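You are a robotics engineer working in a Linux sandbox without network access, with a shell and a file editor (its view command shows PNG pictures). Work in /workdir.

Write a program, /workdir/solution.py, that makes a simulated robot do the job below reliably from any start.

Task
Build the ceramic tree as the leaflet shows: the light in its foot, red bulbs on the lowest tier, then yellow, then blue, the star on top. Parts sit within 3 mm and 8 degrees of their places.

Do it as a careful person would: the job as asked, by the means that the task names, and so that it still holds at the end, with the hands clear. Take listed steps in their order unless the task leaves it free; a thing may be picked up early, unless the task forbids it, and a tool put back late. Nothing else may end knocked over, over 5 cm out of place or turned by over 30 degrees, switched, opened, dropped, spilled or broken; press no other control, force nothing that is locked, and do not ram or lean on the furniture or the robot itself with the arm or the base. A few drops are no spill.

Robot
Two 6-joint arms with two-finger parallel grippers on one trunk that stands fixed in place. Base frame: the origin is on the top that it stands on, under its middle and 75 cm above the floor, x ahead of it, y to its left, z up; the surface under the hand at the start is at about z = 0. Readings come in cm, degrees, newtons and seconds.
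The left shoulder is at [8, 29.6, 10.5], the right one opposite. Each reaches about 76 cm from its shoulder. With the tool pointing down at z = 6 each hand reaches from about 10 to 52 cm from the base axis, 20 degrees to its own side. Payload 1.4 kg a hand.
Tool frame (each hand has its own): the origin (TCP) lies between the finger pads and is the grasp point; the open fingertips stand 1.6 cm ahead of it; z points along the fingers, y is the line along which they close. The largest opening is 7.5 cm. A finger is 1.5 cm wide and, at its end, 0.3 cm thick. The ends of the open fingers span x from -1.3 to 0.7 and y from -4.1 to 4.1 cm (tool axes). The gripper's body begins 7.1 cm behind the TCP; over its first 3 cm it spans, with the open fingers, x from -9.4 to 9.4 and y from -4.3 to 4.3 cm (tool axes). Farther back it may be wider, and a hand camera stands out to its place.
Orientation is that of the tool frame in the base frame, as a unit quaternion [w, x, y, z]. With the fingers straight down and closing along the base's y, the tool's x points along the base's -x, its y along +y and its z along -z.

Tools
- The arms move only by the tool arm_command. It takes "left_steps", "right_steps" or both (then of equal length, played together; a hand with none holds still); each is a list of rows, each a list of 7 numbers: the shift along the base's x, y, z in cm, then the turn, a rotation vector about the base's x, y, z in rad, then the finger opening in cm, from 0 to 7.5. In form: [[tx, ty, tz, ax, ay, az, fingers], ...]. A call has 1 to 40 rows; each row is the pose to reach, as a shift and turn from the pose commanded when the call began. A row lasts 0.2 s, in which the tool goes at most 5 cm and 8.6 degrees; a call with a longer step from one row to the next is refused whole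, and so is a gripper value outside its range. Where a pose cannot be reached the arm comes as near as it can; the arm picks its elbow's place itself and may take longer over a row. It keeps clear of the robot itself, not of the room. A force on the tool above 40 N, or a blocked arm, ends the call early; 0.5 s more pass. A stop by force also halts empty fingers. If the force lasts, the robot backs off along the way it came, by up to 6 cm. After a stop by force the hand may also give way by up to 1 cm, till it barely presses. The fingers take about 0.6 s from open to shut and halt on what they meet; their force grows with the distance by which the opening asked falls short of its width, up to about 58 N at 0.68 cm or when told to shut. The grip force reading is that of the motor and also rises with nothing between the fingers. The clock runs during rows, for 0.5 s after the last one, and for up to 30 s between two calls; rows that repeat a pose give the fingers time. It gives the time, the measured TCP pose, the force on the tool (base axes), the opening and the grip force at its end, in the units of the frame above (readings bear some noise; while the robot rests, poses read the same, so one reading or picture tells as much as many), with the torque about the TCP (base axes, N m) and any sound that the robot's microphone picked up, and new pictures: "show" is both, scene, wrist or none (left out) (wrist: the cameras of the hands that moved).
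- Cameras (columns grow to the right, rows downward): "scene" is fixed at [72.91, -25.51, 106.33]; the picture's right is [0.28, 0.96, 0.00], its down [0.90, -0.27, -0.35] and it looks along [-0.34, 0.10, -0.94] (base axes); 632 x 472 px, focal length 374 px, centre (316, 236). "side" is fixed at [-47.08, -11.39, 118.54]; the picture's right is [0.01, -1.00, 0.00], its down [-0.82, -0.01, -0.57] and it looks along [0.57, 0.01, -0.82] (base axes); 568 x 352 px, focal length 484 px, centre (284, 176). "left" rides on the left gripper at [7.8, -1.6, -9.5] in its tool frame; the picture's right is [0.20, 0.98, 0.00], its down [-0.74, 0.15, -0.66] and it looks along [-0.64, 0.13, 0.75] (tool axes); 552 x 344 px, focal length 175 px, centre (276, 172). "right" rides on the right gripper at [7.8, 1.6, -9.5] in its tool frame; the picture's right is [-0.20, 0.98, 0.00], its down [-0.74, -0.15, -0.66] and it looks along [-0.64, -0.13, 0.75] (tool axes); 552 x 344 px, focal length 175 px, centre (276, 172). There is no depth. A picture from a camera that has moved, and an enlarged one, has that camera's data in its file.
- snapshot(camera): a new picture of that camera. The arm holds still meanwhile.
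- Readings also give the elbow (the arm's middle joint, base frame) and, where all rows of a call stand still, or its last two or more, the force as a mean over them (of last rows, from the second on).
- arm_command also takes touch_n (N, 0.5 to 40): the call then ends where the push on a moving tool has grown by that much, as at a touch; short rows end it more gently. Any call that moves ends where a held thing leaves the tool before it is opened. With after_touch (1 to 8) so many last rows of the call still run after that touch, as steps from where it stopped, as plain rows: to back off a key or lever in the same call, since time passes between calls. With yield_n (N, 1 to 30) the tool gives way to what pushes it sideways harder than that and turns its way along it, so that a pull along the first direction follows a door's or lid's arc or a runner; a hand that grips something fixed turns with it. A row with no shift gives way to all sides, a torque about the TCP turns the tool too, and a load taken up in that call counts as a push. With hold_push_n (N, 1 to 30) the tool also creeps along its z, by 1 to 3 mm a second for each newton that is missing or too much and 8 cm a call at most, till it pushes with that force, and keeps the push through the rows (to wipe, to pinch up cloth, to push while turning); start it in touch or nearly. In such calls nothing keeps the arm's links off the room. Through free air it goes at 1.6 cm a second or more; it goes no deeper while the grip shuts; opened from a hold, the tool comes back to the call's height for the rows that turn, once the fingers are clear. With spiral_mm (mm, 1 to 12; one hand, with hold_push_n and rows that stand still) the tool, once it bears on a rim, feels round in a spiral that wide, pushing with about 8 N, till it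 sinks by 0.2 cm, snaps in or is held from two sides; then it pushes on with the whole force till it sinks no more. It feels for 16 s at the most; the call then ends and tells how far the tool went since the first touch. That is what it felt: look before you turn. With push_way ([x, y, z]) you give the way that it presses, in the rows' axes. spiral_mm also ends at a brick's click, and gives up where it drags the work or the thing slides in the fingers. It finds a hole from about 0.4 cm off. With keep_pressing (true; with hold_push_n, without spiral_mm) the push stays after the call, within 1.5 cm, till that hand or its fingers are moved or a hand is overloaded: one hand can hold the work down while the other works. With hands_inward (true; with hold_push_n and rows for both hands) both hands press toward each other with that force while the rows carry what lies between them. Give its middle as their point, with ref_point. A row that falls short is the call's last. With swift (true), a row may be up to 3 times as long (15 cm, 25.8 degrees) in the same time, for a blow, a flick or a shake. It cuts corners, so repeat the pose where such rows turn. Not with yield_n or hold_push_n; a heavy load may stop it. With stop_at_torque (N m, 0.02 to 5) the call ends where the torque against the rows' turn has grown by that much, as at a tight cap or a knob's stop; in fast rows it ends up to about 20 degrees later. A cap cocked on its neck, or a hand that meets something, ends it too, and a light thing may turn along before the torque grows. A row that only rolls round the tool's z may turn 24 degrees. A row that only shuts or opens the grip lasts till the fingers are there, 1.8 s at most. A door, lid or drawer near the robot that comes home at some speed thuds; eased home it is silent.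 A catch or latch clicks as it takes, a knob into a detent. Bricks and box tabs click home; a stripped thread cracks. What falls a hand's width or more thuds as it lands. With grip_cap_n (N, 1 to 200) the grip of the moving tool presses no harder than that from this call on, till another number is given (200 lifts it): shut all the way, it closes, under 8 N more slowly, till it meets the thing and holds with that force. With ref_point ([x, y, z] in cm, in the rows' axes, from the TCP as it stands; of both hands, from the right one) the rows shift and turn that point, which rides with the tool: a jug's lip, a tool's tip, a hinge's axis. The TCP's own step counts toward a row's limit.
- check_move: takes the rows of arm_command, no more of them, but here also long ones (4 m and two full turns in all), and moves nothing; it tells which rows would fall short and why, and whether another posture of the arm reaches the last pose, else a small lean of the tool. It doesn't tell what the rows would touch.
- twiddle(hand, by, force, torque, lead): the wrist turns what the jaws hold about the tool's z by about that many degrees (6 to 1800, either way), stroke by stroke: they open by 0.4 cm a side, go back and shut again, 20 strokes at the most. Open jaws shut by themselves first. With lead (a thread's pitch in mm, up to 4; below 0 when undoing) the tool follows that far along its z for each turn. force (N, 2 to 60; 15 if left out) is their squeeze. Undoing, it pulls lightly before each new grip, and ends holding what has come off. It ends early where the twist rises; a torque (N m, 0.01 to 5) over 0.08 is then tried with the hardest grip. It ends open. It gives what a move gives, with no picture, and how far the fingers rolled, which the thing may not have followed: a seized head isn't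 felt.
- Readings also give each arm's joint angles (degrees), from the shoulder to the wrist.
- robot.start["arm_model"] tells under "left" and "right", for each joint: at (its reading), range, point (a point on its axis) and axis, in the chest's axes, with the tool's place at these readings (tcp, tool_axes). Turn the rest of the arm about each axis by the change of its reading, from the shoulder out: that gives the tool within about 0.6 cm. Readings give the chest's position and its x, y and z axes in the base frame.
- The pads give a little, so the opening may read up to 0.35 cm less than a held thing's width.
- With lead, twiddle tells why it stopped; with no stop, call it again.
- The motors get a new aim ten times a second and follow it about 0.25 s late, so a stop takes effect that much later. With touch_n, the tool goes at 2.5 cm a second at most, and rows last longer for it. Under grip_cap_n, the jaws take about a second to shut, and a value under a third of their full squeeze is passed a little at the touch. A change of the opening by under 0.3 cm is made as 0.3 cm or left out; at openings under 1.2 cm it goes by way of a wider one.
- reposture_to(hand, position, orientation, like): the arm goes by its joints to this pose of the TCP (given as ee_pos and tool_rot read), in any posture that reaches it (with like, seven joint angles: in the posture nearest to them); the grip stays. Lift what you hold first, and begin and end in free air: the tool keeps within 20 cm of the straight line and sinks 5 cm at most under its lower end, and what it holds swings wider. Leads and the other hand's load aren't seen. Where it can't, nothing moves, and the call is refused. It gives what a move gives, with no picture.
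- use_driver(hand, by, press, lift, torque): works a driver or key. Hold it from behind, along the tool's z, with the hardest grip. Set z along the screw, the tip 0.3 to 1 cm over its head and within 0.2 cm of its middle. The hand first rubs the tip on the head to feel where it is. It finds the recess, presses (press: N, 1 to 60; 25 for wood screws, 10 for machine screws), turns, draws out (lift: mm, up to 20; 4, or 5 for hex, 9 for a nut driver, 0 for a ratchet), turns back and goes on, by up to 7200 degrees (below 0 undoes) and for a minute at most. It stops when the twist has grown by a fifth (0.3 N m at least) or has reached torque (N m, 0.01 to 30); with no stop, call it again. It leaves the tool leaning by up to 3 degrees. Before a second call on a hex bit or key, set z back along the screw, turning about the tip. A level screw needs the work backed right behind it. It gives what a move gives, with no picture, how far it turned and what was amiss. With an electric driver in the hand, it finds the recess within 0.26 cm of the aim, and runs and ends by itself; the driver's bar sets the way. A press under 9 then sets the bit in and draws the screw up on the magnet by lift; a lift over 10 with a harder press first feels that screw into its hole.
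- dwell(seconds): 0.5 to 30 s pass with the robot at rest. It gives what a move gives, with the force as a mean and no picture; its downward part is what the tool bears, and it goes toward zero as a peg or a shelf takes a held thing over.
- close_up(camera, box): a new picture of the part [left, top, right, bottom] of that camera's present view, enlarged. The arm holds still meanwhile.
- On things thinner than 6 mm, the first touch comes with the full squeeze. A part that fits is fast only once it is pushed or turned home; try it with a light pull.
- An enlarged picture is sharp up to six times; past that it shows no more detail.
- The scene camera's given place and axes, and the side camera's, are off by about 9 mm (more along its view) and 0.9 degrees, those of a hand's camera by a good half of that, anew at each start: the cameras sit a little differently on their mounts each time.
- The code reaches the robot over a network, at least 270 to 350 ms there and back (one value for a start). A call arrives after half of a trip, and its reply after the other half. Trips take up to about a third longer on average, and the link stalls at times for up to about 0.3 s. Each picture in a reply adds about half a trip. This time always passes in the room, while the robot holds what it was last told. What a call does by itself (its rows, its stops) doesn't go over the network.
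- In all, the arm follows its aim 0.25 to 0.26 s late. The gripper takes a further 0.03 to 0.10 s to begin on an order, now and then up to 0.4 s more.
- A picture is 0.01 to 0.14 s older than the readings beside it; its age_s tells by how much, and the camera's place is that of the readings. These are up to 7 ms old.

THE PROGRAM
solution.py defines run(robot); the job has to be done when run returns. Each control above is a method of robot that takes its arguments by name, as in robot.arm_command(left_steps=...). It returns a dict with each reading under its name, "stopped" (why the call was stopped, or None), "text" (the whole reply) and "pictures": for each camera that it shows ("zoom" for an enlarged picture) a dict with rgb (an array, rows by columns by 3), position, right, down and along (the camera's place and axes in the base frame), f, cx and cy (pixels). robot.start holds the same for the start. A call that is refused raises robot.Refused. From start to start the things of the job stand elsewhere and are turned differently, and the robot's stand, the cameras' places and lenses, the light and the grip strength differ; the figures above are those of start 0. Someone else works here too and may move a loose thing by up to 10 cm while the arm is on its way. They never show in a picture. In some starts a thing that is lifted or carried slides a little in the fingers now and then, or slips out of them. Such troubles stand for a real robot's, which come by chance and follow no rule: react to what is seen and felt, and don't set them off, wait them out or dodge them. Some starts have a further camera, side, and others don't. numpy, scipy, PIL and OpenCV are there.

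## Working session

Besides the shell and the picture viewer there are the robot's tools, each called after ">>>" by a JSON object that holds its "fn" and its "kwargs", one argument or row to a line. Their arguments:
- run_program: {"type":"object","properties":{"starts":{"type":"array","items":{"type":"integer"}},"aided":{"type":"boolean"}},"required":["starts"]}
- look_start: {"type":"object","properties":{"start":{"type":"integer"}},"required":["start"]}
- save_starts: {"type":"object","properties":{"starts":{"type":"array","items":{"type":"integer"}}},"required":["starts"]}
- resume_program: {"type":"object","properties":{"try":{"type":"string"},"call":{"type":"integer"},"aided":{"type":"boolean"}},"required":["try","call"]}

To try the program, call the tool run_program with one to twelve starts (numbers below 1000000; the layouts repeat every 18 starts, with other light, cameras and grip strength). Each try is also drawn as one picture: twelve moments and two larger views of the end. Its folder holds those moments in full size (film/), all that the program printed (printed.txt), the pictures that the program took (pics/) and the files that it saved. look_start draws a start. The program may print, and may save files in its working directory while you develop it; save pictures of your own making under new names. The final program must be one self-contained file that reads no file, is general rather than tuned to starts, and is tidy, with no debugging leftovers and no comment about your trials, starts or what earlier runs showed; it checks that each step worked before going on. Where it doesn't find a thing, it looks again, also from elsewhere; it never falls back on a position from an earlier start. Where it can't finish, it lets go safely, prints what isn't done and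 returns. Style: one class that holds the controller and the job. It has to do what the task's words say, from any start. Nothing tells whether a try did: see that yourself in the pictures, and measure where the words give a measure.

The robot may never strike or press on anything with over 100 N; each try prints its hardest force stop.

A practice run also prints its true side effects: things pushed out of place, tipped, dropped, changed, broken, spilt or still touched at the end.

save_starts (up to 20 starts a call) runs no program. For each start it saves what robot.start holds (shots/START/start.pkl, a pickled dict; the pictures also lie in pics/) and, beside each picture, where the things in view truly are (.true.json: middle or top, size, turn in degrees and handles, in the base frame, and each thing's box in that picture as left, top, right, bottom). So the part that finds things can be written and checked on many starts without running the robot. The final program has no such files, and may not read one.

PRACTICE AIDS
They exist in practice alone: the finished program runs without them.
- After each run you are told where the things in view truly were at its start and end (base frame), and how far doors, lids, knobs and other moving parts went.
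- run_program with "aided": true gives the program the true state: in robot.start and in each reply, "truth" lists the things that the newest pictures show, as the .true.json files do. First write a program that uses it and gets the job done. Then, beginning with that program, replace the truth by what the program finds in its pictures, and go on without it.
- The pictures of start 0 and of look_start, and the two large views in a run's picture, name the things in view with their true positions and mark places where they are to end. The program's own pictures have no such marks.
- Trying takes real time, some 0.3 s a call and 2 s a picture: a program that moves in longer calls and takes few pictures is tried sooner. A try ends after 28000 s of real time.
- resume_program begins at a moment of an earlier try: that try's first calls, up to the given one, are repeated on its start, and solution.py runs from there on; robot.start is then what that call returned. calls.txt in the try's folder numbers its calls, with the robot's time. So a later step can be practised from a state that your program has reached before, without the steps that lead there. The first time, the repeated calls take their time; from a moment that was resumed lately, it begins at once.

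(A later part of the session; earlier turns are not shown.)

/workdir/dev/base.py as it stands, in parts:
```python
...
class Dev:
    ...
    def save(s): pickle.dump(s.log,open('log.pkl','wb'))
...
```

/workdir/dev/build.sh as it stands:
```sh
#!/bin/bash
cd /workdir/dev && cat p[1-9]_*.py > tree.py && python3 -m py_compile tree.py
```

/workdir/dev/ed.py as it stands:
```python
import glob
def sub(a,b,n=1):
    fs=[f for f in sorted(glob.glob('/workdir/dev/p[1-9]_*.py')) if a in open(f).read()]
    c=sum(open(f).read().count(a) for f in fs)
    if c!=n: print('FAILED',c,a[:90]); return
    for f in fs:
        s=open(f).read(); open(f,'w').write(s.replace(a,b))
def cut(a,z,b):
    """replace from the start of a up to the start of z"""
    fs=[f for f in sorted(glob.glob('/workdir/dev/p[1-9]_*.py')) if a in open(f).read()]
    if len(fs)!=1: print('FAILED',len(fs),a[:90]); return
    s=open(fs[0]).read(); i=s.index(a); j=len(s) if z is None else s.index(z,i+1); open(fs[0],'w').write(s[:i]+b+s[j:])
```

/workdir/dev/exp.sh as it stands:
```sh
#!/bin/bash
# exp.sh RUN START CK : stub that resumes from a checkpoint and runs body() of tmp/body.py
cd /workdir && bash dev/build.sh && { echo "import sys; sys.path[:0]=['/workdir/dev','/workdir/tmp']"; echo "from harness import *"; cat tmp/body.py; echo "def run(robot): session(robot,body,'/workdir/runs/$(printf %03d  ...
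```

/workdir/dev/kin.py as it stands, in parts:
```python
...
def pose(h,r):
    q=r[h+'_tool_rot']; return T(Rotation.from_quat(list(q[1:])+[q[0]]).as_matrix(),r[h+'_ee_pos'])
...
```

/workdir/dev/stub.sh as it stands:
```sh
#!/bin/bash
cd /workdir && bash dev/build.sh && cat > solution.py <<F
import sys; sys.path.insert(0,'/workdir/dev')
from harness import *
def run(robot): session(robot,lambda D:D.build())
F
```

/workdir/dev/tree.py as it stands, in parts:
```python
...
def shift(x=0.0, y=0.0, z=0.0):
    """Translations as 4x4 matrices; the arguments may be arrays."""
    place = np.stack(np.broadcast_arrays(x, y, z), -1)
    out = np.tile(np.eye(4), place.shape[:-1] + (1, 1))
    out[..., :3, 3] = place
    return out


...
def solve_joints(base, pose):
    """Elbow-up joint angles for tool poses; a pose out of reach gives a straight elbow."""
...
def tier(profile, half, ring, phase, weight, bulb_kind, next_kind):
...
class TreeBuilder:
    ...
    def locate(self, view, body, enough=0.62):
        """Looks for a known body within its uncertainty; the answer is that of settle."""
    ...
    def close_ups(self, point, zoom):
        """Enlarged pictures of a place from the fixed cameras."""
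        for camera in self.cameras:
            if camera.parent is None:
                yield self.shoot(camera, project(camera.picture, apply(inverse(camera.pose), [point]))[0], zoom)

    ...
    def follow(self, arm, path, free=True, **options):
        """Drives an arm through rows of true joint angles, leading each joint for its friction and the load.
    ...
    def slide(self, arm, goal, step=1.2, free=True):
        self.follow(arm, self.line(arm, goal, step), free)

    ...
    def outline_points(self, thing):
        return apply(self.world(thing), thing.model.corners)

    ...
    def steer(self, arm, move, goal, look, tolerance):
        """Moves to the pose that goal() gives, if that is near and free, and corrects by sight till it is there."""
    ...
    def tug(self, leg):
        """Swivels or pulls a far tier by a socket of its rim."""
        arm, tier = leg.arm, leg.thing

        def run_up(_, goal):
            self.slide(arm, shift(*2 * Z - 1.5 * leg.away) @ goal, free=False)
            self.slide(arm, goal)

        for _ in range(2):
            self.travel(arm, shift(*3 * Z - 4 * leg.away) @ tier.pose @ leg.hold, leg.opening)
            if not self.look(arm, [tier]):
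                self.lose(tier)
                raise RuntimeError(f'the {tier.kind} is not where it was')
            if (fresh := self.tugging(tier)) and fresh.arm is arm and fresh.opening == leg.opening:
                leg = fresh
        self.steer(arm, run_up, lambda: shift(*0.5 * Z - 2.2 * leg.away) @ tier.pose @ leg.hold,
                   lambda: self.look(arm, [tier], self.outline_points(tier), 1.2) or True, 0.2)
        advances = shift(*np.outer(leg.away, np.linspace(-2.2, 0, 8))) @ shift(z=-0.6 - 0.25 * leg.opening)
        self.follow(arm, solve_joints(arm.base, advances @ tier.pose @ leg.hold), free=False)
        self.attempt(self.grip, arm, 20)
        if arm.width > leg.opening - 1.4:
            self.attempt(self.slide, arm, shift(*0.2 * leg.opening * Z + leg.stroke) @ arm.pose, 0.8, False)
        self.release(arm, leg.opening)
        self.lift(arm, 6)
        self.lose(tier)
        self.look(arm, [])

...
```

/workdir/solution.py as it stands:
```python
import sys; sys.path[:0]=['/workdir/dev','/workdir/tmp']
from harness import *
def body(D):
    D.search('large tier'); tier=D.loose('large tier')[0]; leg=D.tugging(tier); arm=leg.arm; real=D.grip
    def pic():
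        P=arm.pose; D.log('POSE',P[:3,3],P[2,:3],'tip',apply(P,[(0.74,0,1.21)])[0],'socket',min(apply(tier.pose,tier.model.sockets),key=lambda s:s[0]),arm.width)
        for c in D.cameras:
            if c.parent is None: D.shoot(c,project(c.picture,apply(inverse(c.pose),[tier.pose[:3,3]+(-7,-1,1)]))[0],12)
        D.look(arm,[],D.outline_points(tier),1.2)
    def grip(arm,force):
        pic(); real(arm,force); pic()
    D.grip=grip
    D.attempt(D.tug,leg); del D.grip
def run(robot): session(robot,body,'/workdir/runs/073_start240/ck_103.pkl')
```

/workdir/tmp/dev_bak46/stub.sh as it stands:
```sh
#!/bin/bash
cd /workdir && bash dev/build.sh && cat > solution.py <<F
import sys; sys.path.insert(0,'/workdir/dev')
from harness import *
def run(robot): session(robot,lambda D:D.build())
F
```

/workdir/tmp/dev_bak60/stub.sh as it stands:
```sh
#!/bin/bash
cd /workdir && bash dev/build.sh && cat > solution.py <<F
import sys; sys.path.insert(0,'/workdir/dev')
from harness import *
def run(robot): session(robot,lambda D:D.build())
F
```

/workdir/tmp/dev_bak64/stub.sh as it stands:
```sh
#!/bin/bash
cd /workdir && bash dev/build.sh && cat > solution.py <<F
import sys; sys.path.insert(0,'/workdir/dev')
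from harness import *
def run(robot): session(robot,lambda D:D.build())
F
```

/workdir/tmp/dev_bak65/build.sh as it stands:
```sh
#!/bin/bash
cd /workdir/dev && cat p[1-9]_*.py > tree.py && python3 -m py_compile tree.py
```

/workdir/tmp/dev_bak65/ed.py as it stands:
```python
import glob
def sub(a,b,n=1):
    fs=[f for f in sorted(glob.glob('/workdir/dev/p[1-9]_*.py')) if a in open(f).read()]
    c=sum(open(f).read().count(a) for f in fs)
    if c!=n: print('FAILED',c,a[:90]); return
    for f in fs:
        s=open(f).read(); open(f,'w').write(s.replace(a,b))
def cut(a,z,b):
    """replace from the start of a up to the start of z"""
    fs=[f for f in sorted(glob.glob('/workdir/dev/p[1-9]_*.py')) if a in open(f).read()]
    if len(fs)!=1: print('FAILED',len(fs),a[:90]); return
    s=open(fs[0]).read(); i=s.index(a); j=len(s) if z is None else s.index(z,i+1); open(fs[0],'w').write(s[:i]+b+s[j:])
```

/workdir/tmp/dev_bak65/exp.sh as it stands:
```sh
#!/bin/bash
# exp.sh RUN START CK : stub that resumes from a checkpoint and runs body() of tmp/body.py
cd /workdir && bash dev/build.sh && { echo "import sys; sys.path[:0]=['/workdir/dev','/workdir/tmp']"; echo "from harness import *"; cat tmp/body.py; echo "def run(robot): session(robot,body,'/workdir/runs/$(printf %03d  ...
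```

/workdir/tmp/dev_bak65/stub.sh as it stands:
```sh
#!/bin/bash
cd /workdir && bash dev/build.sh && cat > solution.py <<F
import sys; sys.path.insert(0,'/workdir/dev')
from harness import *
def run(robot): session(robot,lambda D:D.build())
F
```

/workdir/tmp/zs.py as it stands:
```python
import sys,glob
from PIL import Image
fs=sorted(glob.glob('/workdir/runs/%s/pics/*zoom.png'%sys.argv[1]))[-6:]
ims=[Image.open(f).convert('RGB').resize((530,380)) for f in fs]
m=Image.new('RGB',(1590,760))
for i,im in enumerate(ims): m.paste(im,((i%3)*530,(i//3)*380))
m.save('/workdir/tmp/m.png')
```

View /workdir/tmp/m.png

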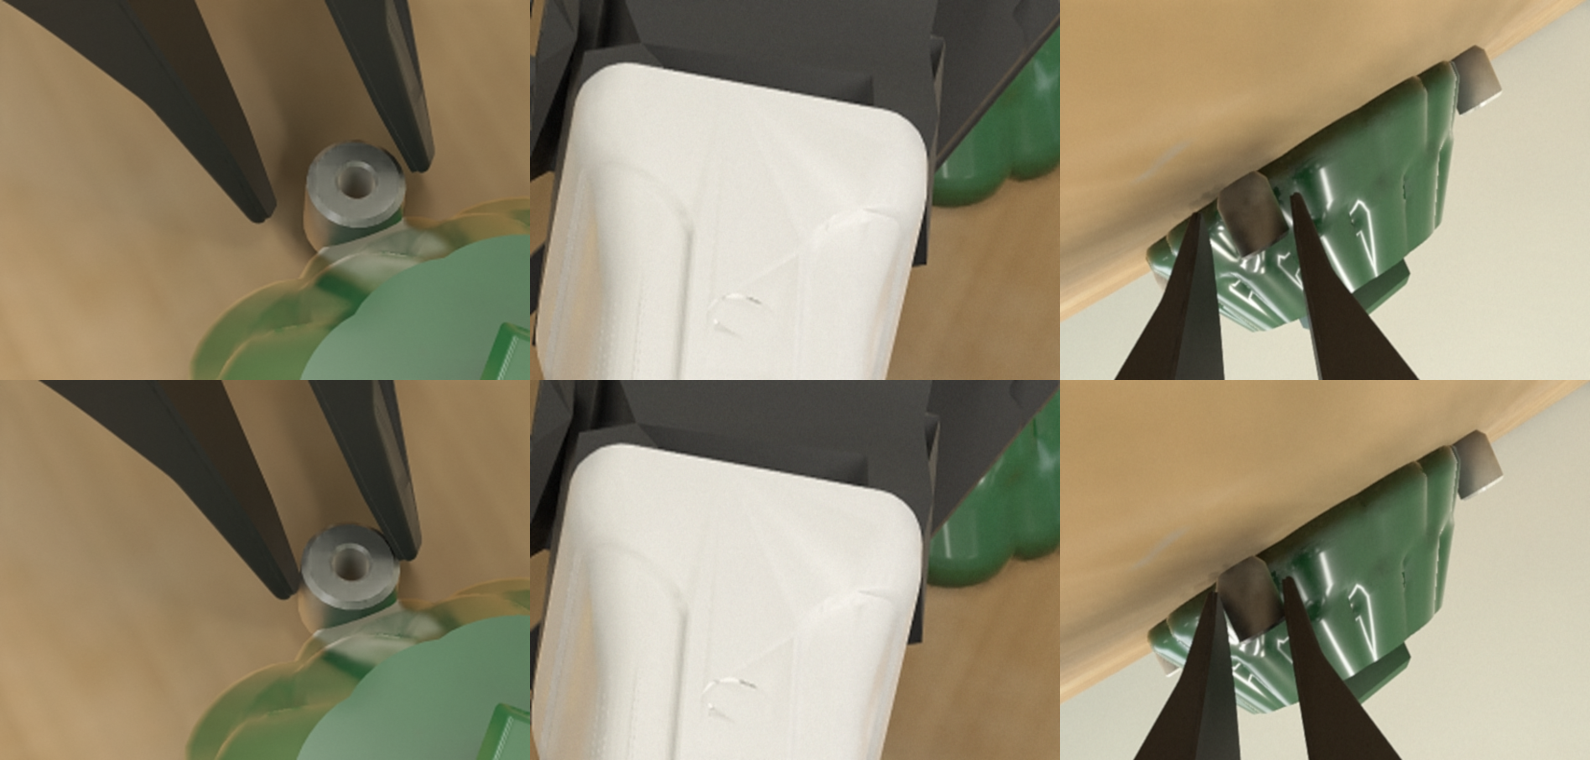

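```bash
cd /workdir; sed -n 40,172p dev/p4_vision.py
```

```text
    def stray(self, view, thing):
        """How far a thing may lie to the side of the line of sight on which it is expected, in cm."""
        pose, _, spread = self.relation(view.camera, thing)
        ray = pose[:3, 3] @ pose[:3, :3] / length(pose[:3, 3])
        return np.sqrt(max(np.trace(spread[3:, 3:]) - ray @ spread[3:, 3:] @ ray, 0))

    def sights(self, view, body):
        """What a fit of a body needs: its expected pose with rates and covariance, its solids and the scene."""
        expected, rates, spread = self.relation(view.camera, body)
        distance = length(expected[:3, 3])
        ray = expected[:3, 3] @ expected[:3, :3] / distance
        size = view.picture['f'] / distance * (3.0 if body in self.arms else max(body.model.radius, 2.0))
        warp, blur = (np.hypot(0.003, 0.5 / size), 0.012) if view.camera.parent else (0.05, 0.1)
        spread = spread + spread_of(1.5 * warp / DEG, 0.25, blur, blur)
        spread[3:, 3:] += (warp * distance) ** 2 * np.outer(ray, ray)
        sharp = view.picture['f'] / distance > 15
        solids = [piece for piece in body.solids if sharp or piece.paint != 'crease']
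        return SimpleNamespace(expected=expected, rates=rates, spread=spread, solids=solids,
                               scene=self.scene(view.camera, [body]))

    def settle(self, view, body, sights, pose, enough=0.62):
        """Fits a body from a pose near the true one and lets the filter learn from it.

        True where the picture bears it out, False where it speaks against it, None where it can't tell.
        """
        fit = fit_outline(view.picture, pose, sights.expected, sights.spread, sights.solids, sights.scene)
        if fit is None:
            return None
        change = twist_of(inverse(sights.expected) @ fit.pose)
        if fit.share < 0.3 or change @ np.linalg.solve(sights.spread, change) > 40:
            return False
        if fit.share < enough:
            return None
        self.absorb(sights.rates, sights.spread, change, fit.information)
        return True

    def locate(self, view, body, enough=0.62):
        """Looks for a known body within its uncertainty; the answer is that of settle."""
        sights, kind = self.sights(view, body), body.kind if body in self.things else 'hand'
        spread, turns = sights.spread, [0.0]
        if spread[2, 2] > (9 * DEG) ** 2 and kind not in ('foot', 'hand'):
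            turns = np.arange(-45, 45, 11.25) * DEG
            turns = turns[(turns ** 2 < 7 * spread[2, 2]) & (abs(turns) <= body.model.period / 2 + DEG)]
            spread = spread - np.outer(spread[2], spread[2]) * (1 - (4 * DEG) ** 2 / spread[2, 2]) / spread[2, 2]
        tries = [(*sweep_outline(view.picture, sights.expected @ turn(2, angle), spread, sights.solids,
                                 sights.scene, view.planes), angle) for angle in turns]
        pose, _, angle = max(tries, key=lambda found: found[1] - 0.01 * abs(found[2]))
        if angle:
            self.nudge(self.root(body), angle * np.eye(6)[2])
            sights = self.sights(view, body)
        found = self.settle(view, body, sights, pose, enough)
        if angle and not found:
            self.nudge(self.root(body), -angle * np.eye(6)[2])
        if found and kind == 'foot' and view.camera.parent:
            self.read_square(view, body, sights.scene)
        if found is not False and kind.endswith('bulb') and self.world(body)[2, 2] < 0.5:
            self.read_ends(view, body, pose, sights.scene)
        return found

    def read_ends(self, view, bulb, pose, scene):
        """Takes a lying bulb to point the other way where that fits better; from afar its ends look alike."""
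        flip, spread, shares = shift(z=bulb.model.height) @ turn(0, np.pi), spread_of(2, 0.1, 0.1, 0.2), []
        for guess in (pose, pose @ flip):
            found, _ = sweep_outline(view.picture, guess, spread, bulb.solids, scene, view.planes)
            fit = fit_outline(view.picture, found, guess, spread, bulb.solids, scene)
            shares.append(fit.share if fit else np.nan)
        if shares[1] > max(0.8, shares[0] + 0.12):
            self.nudge(bulb, twist_of(flip))
            self.loosen(bulb, self.resting_spread(bulb, 0.2, 3) if bulb.parent is None else spread)

    def read_square(self, view, foot, scene):
        """Learns how the foot is turned, which only its spigot shows."""
        angle = square_turn(view.picture, self.relation(view.camera, foot)[0], scene)
        if angle is not None:
            if abs(angle) > 5 * DEG:
                self.loosen(foot, spread_of(0, 30, 0, 0))
            self.measure(view.camera, foot, angle * np.eye(6)[2], spread_of(90, 1.3, ANYWHERE, ANYWHERE))

    def follow_up(self, view, thing):
        """Locates a thing that matters now, allowing that it may have been shifted or have slid.

        A tier's wavy outline meets fewer edges, and so does a part between the fingers; that is let pass
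        where the thing is as expected.
        """
        root = self.root(thing)
        if root.parent:
            looser = [slack(root.model, 8 * size, 0.3 * size) for size in (1, 2.5)]
        else:
            looser = [self.resting_spread(root, 0.6, 2 if self.guests(root) else 12)]
        lenient = [(0, 0.45)] if thing.model.colour == 'green' or thing.parent in self.arms else []
        for extra, enough in [(0, 0.62), *((extra, 0.62) for extra in looser), *lenient]:
            before = self.spread.copy()
            self.loosen(root, extra)
            if self.locate(view, thing, enough):
                return True
            self.spread = before
        return False

    def study(self, view, targets=()):
        """Updates all that a picture shows, big things first; tells whether the targets were found."""
        found, back = [], inverse(self.world(view.camera))
        for thing in sorted(self.things, key=lambda thing: (thing not in targets, -thing.model.bulk)):
            if thing in targets:
                found.append(self.follow_up(view, thing))
                thing.sightings += bool(found[-1])
            elif thing in self.things and thing.kind != 'leaflet':
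                self.review(view, thing, apply(back @ self.world(thing), [Z * thing.model.height / 2])[0])
        self.discover(view)
        return all(found)

    def review(self, view, thing, middle):
        """Updates a bystander, or drops it where it plainly isn't any more."""
        size = thing.model.radius * view.picture['f'] / max(middle[2], 1.0)
        if middle[2] < 3 or size < 4 or not in_frame(view.picture, project(view.picture, middle), -size):
            return
        doubt = self.stray(view, thing)
        if doubt > 0.5 + thing.model.bulk:
            return
        found = self.locate(view, thing)
        thing.sightings += bool(found)
        if found is False and thing.parent is None and not self.guests(thing):
            axis = apply(self.world(thing), np.outer((0.2, 0.6, 1.0), Z) * thing.model.height)
            if self.in_sight(view, axis, thing.model.radius + doubt, [thing]).all():
                self.forget(thing)

    @staticmethod
    def resting_spread(thing, across, yaw=12):
        """The doubt about a thing that rests somewhere, free to have moved across the table."""
        upright, leaning = abs(thing.pose[2, 2]) > 0.9, thing.pose[2, 3] > 0.3
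        yaw = 0.1 if upright and not thing.model.period else yaw
        tilt = 5 if leaning else 0.15 if thing.model.radius > 1 else 1
        carry = adjoint(inverse(thing.pose) @ shift(*thing.pose[:3, 3]))
        return carry @ spread_of(tilt, yaw, across, 0.12 if leaning else 0.02) @ carry.T
```

```bash
cd /workdir/dev; python3 - <<'E'
from ed import *
sub("""            self.slide(arm, goal)

        for _ in range(2):
""","""            self.slide(arm, goal)

        def look():
            for view in itertools.islice(self.close_ups(arm.pose[:3, 3] + 5 * leg.away, 6), 1):
                self.locate(view, tier)
                self.locate(view, arm)
            return self.look(arm, [tier], self.outline_points(tier), 1.2) or True

        for _ in range(2):
""")
sub("""        self.steer(arm, run_up, lambda: shift(*0.5 * Z - 2.2 * leg.away) @ tier.pose @ leg.hold,
                   lambda: self.look(arm, [tier], self.outline_points(tier), 1.2) or True, 0.2)
""","""        self.steer(arm, run_up, lambda: shift(*0.5 * Z - 2.2 * leg.away) @ tier.pose @ leg.hold, look, 0.2)
""")
E
cd ..; bash dev/exp.sh 73 240 103; grep -n "self.cameras" dev/p3_filter.py
```

```text
54:        self.arms, self.cameras, self.things = [], [], []
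62:            camera = self.add(self.cameras, given, spread_of(0.4, 0.4, 0.4, 0.8) * (1 if arm else 5), arm,
72:        taken = {body.slot + k for body in self.arms + self.cameras + self.things for k in range(body.own.shape[1])}
158:        for body in self.cameras + self.things:
```

>>> {"fn": "resume_program", "kwargs": {
  "try": "073_start240",
  "call": 103
}}

```text
start 240: the program ran to its end; ended at 225 s after 24 calls; force stops 0; side effects: none; picture: runs/076_start240/film.png
truly, at the start (base frame, cm): tree foot middle [53.1, -1.0, 2.8], turned -3.0 degrees; battery light middle [59.9, -12.9, 1.3], turned 119.0 degrees; large tree tier middle [80.0, -9.6, 3.0], turned 14.0 degrees; red peg bulb middle [9.3, -7.4, 1.9], turned 73.0 degrees; red peg bulb middle [31.3, 12.0, 1.9], turned -124.0 degrees; red peg bulb middle [9.8, 15.5, 1.9], turned 26.0 degrees; red peg bulb middle [25.8, 24.5, 1.9], turned -60.0 degrees; medium tree tier middle [69.1, 13.0, 2.8], turned -8.0 degrees; yellow peg bulb middle [31.9, 18.4, 1.9], turned -119.0 degrees; yellow peg bulb middle [65.6, -0.6, 1.9], turned -155.0 degrees; yellow peg bulb middle [29.1, -5.8, 1.9], turned 104.0 degrees; yellow peg bulb middle [16.1, 13.2, 1.9], turned -24.0 degrees; small tree tier middle [28.8, -12.8, 2.6], turned 92.0 degrees; blue peg bulb middle [49.6, -15.5, 1.9], turned -127.0 degrees; blue peg bulb middle [58.2, 8.9, 1.9], turned 84.0 degrees; blue peg bulb middle [26.3, 16.9, 1.9], turned -166.0 degrees
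truly, at the end (base frame, cm): tree foot middle [41.1, -20.1, 2.8], turned 92.0 degrees; battery light middle [59.9, -12.9, 1.3], turned 119.0 degrees; large tree tier middle [82.4, -12.5, 3.0], turned 51.0 degrees; red peg bulb middle [9.3, -7.4, 1.9], turned 73.0 degrees; red peg bulb middle [31.3, 12.0, 1.9], turned -124.0 degrees; red peg bulb middle [9.8, 15.5, 1.9], turned 26.0 degrees; red peg bulb middle [25.8, 24.5, 1.9], turned -60.0 degrees; medium tree tier middle [69.1, 13.0, 2.8], turned -8.0 degrees; yellow peg bulb middle [31.9, 18.4, 1.9], turned -119.0 degrees; yellow peg bulb middle [65.6, -0.6, 1.9], turned -155.0 degrees; yellow peg bulb middle [29.1, -5.8, 1.9], turned 104.0 degrees; yellow peg bulb middle [16.1, 13.2, 1.9], turned -24.0 degrees; small tree tier middle [28.8, -12.8, 2.6], turned 92.0 degrees; blue peg bulb middle [49.6, -15.5, 1.9], turned -127.0 degrees; blue peg bulb middle [58.2, 8.9, 1.9], turned 84.0 degrees; blue peg bulb middle [26.3, 16.9, 1.9], turned -166.0 degrees
```

```bash
cd /workdir; grep -v "^ *[0-9]* *[0-9]*     " runs/076_start240/dbg.txt | sed -E 's/ +/ /g' | cut -c1-150 | tail -24; python3 tmp/zs.py 076_start240;  cp tmp/m.png tmp/m1.png; python3 dev/ov.py 76:240 2 700 114 115; python3 -c "
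from PIL import Image
a=Image.open('/workdir/tmp/m1.png');b=Image.open('/workdir/tmp/m.png');m=Image.new('RGB',(1590,760+b.size[1]));m.paste(a,(0,0));m.paste(b,(0,760));m.resize((1200,int(m.size[1]*1200/1590))).save('/workdir/tmp/m.png')"
```

```text
 108 15 route right [ 69.4 -13.6 5.4] [16. 52. 62. 12. 15. 33.] miss [-0.09 0.06 0.46]
 109 17 pic right f174 large:0.67/1 0.0s
 110 20 route right [ 69.5 -13.7 4.8] [16. 52. 62. 11. 15. 33.] miss [-0.04 -0.06 -0.11]
 111 21 pic right f174 large:0.63/1 0.0s
 112 23 slide [ 0.33 0.16 -0.4 ] miss [-0.15 -0.12 -0.01] F [-1. -1. -0.] w 2.39
 113 25 slide [ 1.61 0.46 -1.99] miss [-0.03 0.18 0.08] F [-5. -1. -0.] w 2.39
 115 27 pic right f554 !large:0.54/2 !large:0.41/0 large:0.54/2 0.2s
 116 30 tug [ 2.11 0.35 -1.71] miss [0.26 0.06 1.06] F [-4. -1. 2.] w 2.39
 116 30 POSE [ 73.66 -12.71 1.78] [-0.78 0.33 -0.54] tip [ 74.32 -12.44 0.55] socket [ 74.04 -12.5 -0. ] 2.39
 119 34 pic right f500 !large:0.38/1 0.1s
 120 36 grip -> 1.8 16.0
 120 36 POSE [ 73.77 -12.6 1.88] [-0.78 0.32 -0.54] tip [ 74.43 -12.33 0.65] socket [ 74.04 -12.5 -0. ] 1.8
 123 41 pic right f497 !large:0.43/2 0.0s
 124 47 TEXT stopped in row 11 (right hand): the held thing left the tool; the commanded pose is now the measured one
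 124 47 MISHAP slide RuntimeError the right arm was stopped: stopped in row 11 (right hand): the held thing left the tool; the commanded pose is now t
 125 48 release -> 2.39 [0.13 0.34 0.34]
 126 50 slide [ 0. -0. 6.] miss [-0.04 -0.03 -0.05] F [-5. -2. -1.] w 2.39
 127 51 pic right f174 0.0s
 127 51 END robot time 48 clock 224
```

View /workdir/tmp/m.png

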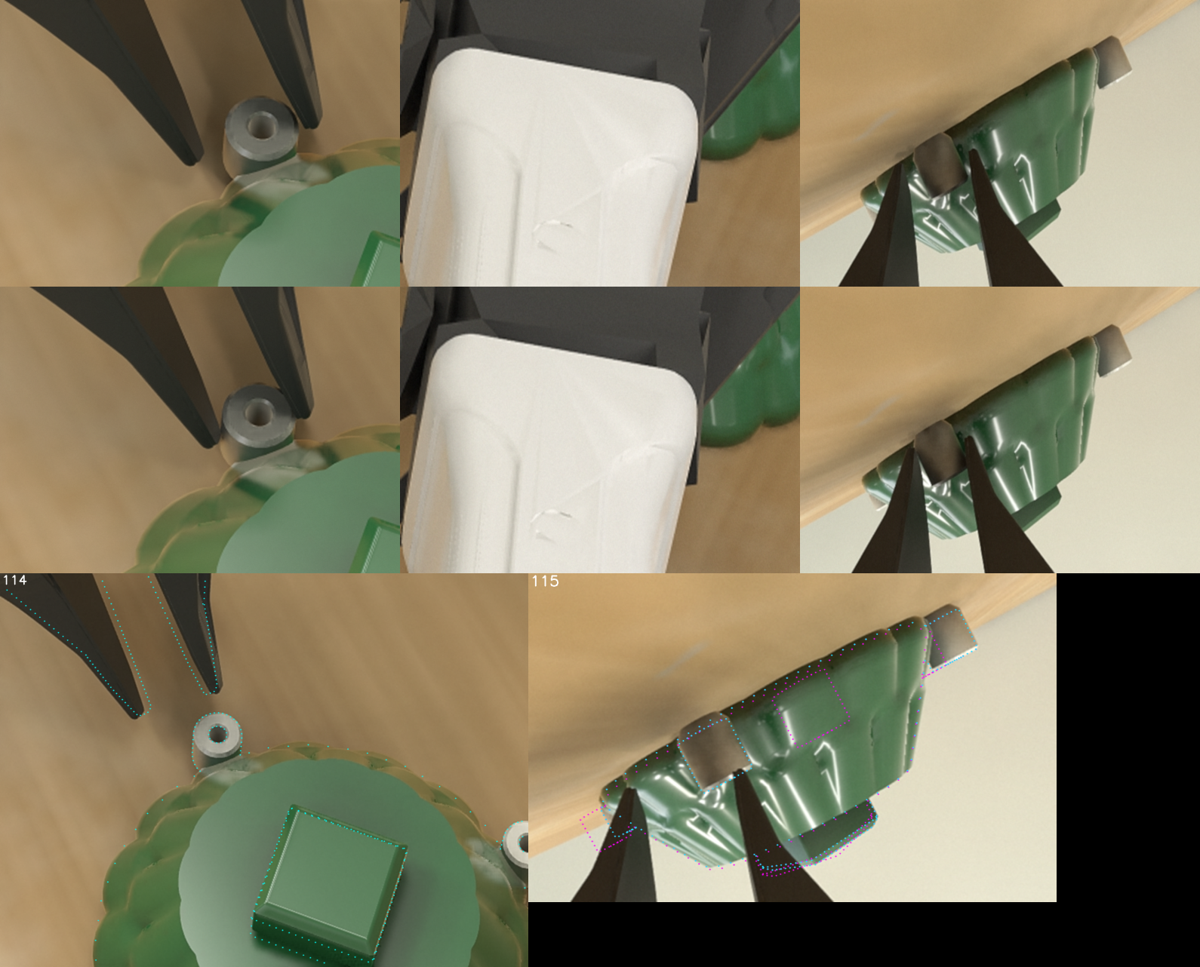

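```bash
cd /workdir/dev; python3 - <<'E'
from ed import *
sub("np.linspace(-2.2, 0, 8)","np.linspace(-2.2, 0.25 * leg.opening, 8)")
E
cd ..; bash dev/exp.sh 73 240 103; grep -n "advances =" dev/tree.py
```

```text
1779:        advances = shift(*np.outer(leg.away, np.linspace(-2.2, 0.25 * leg.opening, 8))) @ shift(z=-0.6 - 0.25 * leg.opening)
```

>>> {"fn": "resume_program", "kwargs": {
  "try": "073_start240",
  "call": 103
}}

```text
start 240: the program ran to its end; ended at 232 s after 27 calls; force stops 0; side effects: none; picture: runs/077_start240/film.png
truly, at the start (base frame, cm): tree foot middle [53.1, -1.0, 2.8], turned -3.0 degrees; battery light middle [59.9, -12.9, 1.3], turned 119.0 degrees; large tree tier middle [80.0, -9.6, 3.0], turned 14.0 degrees; red peg bulb middle [9.3, -7.4, 1.9], turned 73.0 degrees; red peg bulb middle [31.3, 12.0, 1.9], turned -124.0 degrees; red peg bulb middle [9.8, 15.5, 1.9], turned 26.0 degrees; red peg bulb middle [25.8, 24.5, 1.9], turned -60.0 degrees; medium tree tier middle [69.1, 13.0, 2.8], turned -8.0 degrees; yellow peg bulb middle [31.9, 18.4, 1.9], turned -119.0 degrees; yellow peg bulb middle [65.6, -0.6, 1.9], turned -155.0 degrees; yellow peg bulb middle [29.1, -5.8, 1.9], turned 104.0 degrees; yellow peg bulb middle [16.1, 13.2, 1.9], turned -24.0 degrees; small tree tier middle [28.8, -12.8, 2.6], turned 92.0 degrees; blue peg bulb middle [49.6, -15.5, 1.9], turned -127.0 degrees; blue peg bulb middle [58.2, 8.9, 1.9], turned 84.0 degrees; blue peg bulb middle [26.3, 16.9, 1.9], turned -166.0 degrees
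truly, at the end (base frame, cm): tree foot middle [41.1, -20.1, 2.8], turned 92.0 degrees; battery light middle [59.9, -12.9, 1.3], turned 119.0 degrees; large tree tier middle [75.1, -13.7, 3.0], turned 55.0 degrees; red peg bulb middle [9.3, -7.4, 1.9], turned 73.0 degrees; red peg bulb middle [31.3, 12.0, 1.9], turned -124.0 degrees; red peg bulb middle [9.8, 15.5, 1.9], turned 26.0 degrees; red peg bulb middle [25.8, 24.5, 1.9], turned -60.0 degrees; medium tree tier middle [69.1, 13.0, 2.8], turned -8.0 degrees; yellow peg bulb middle [31.9, 18.4, 1.9], turned -119.0 degrees; yellow peg bulb middle [65.6, -0.6, 1.9], turned -155.0 degrees; yellow peg bulb middle [29.1, -5.8, 1.9], turned 104.0 degrees; yellow peg bulb middle [16.1, 13.2, 1.9], turned -24.0 degrees; small tree tier middle [28.8, -12.8, 2.6], turned 92.0 degrees; blue peg bulb middle [58.2, 8.9, 1.9], turned 84.0 degrees; blue peg bulb middle [26.3, 16.9, 1.9], turned -166.0 degrees; blue peg bulb middle [34.7, 11.5, 0.6], turned 1.0 degrees
```

```bash
cd /workdir/dev; python3 - <<'E'
from ed import *
sub("""        def look():
            for view in itertools.islice(self.close_ups(arm.pose[:3, 3] + 5 * leg.away, 6), 1):
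                self.locate(view, tier)
                self.locate(view, arm)
            return self.look(arm, [tier], self.outline_points(tier), 1.2) or True

""","")
sub("""        self.steer(arm, run_up, lambda: shift(*0.5 * Z - 2.2 * leg.away) @ tier.pose @ leg.hold, look, 0.2)
""","""        self.steer(arm, run_up, lambda: shift(*0.5 * Z - 2.2 * leg.away) @ tier.pose @ leg.hold,
                   lambda: self.look(arm, [tier], self.outline_points(tier), 1.2) or True, 0.2)
""")
sub("""        advances = shift(*np.outer(leg.away, np.linspace(-2.2, 0.25 * leg.opening, 8))) @ shift(z=-0.6 - 0.25 * leg.opening)
        self.follow(arm, solve_joints(arm.base, advances @ tier.pose @ leg.hold), free=False)
""","""        excess = 0.25 * leg.opening
        advances = shift(*np.outer(leg.away, np.linspace(-2.2, excess, 8))) @ shift(z=-0.6 - excess)
        self.follow(arm, solve_joints(arm.base, advances @ tier.pose @ leg.hold), free=False)
""")
sub("""\"\"\"Swivels or pulls a far tier by a socket of its rim.\"\"\"""","""\"\"\"Swivels or pulls a far tier by a socket of its rim; the fingertips slide up to it along the table.\"\"\"""")
E
cd ..; bash dev/build.sh; cp runs/071_start293/solution.py solution.py; sed -n '/def tug(/,/def put/p' dev/tree.py; awk '/AT large/{f=1} f' runs/073_start240/dbg.txt | grep -v "^ *[0-9]* *[0-9]*     " | sed -E 's/ +/ /g' | cut -c1-130 | head -12
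```

```text
    def tug(self, leg):
        """Swivels or pulls a far tier by a socket of its rim; the fingertips slide up to it along the table."""
        arm, tier = leg.arm, leg.thing

        def run_up(_, goal):
            self.slide(arm, shift(*2 * Z - 1.5 * leg.away) @ goal, free=False)
            self.slide(arm, goal)

        for _ in range(2):
            self.travel(arm, shift(*3 * Z - 4 * leg.away) @ tier.pose @ leg.hold, leg.opening)
            if not self.look(arm, [tier]):
                self.lose(tier)
                raise RuntimeError(f'the {tier.kind} is not where it was')
            if (fresh := self.tugging(tier)) and fresh.arm is arm and fresh.opening == leg.opening:
                leg = fresh
        self.steer(arm, run_up, lambda: shift(*0.5 * Z - 2.2 * leg.away) @ tier.pose @ leg.hold,
                   lambda: self.look(arm, [tier], self.outline_points(tier), 1.2) or True, 0.2)
        excess = 0.25 * leg.opening
        advances = shift(*np.outer(leg.away, np.linspace(-2.2, excess, 8))) @ shift(z=-0.6 - excess)
        self.follow(arm, solve_joints(arm.base, advances @ tier.pose @ leg.hold), free=False)
        self.attempt(self.grip, arm, 20)
        if arm.width > leg.opening - 1.4:
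            self.attempt(self.slide, arm, shift(*0.2 * leg.opening * Z + leg.stroke) @ arm.pose, 0.8, False)
        self.release(arm, leg.opening)
        self.lift(arm, 6)
        self.lose(tier)
        self.look(arm, [])

    def put(self, arm, station):
 60 174 AT large tier [79. -9.21 -0.02] reach 75.6 yaw 14 True
 60 174 PLAN tug large tier [79. -9.21 -0.02] 0.0 [-4.49 6.82 0. ] cost -10.8
 62 182 route right [ 71.6 -18.2 4.9] [12. 52. 66. 4. 16. 47.] miss [ 0.14 -0.02 0.46]
 63 183 pic right f174 large:0.67/2 0.0s
 64 185 route right [ 71.6 -18.4 4.4] [11. 52. 67. 3. 16. 47.] miss [ 0.1 -0.17 0.03]
 65 187 pic right f174 !large:0.60/2 large:0.65/0 0.1s
 65 187 MISHAP tug RuntimeError the right arm does not come to its aim
 66 190 slide [ 0. -0. 4.] miss [ 0.16 0.04 -0.3 ] F [-1. 0. -2.] w 0.0
 66 190 AT large tier [78.79 -9.36 -0.02] reach 75.3 yaw 20 True
 66 190 PLAN tug large tier [78.79 -9.36 -0.02] 0.0 [-0.19 -7.95 -0. ] cost -10.4
 67 195 route right [67.5 -5.9 5.2] [ 21. 52. 62. 12. -15. -55.] miss [-0.05 -0.13 0.81]
 68 196 pic right f174 large:0.72/2 medium:0.73/3 tip:0.90/2 blue:0.94/1 yellow:0.95/0 0.1s
```

```bash
cd /workdir; rm -rf tmp/dev_bak78; cp -r dev tmp/dev_bak78; bash dev/stub.sh; cat solution.py; df -h /workdir | tail -1; du -sh runs
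```

```text
import sys; sys.path.insert(0,'/workdir/dev')
from harness import *
def run(robot): session(robot,lambda D:D.build())
/dev/vda        252G   22G   61G  27% /
19G	runs
```

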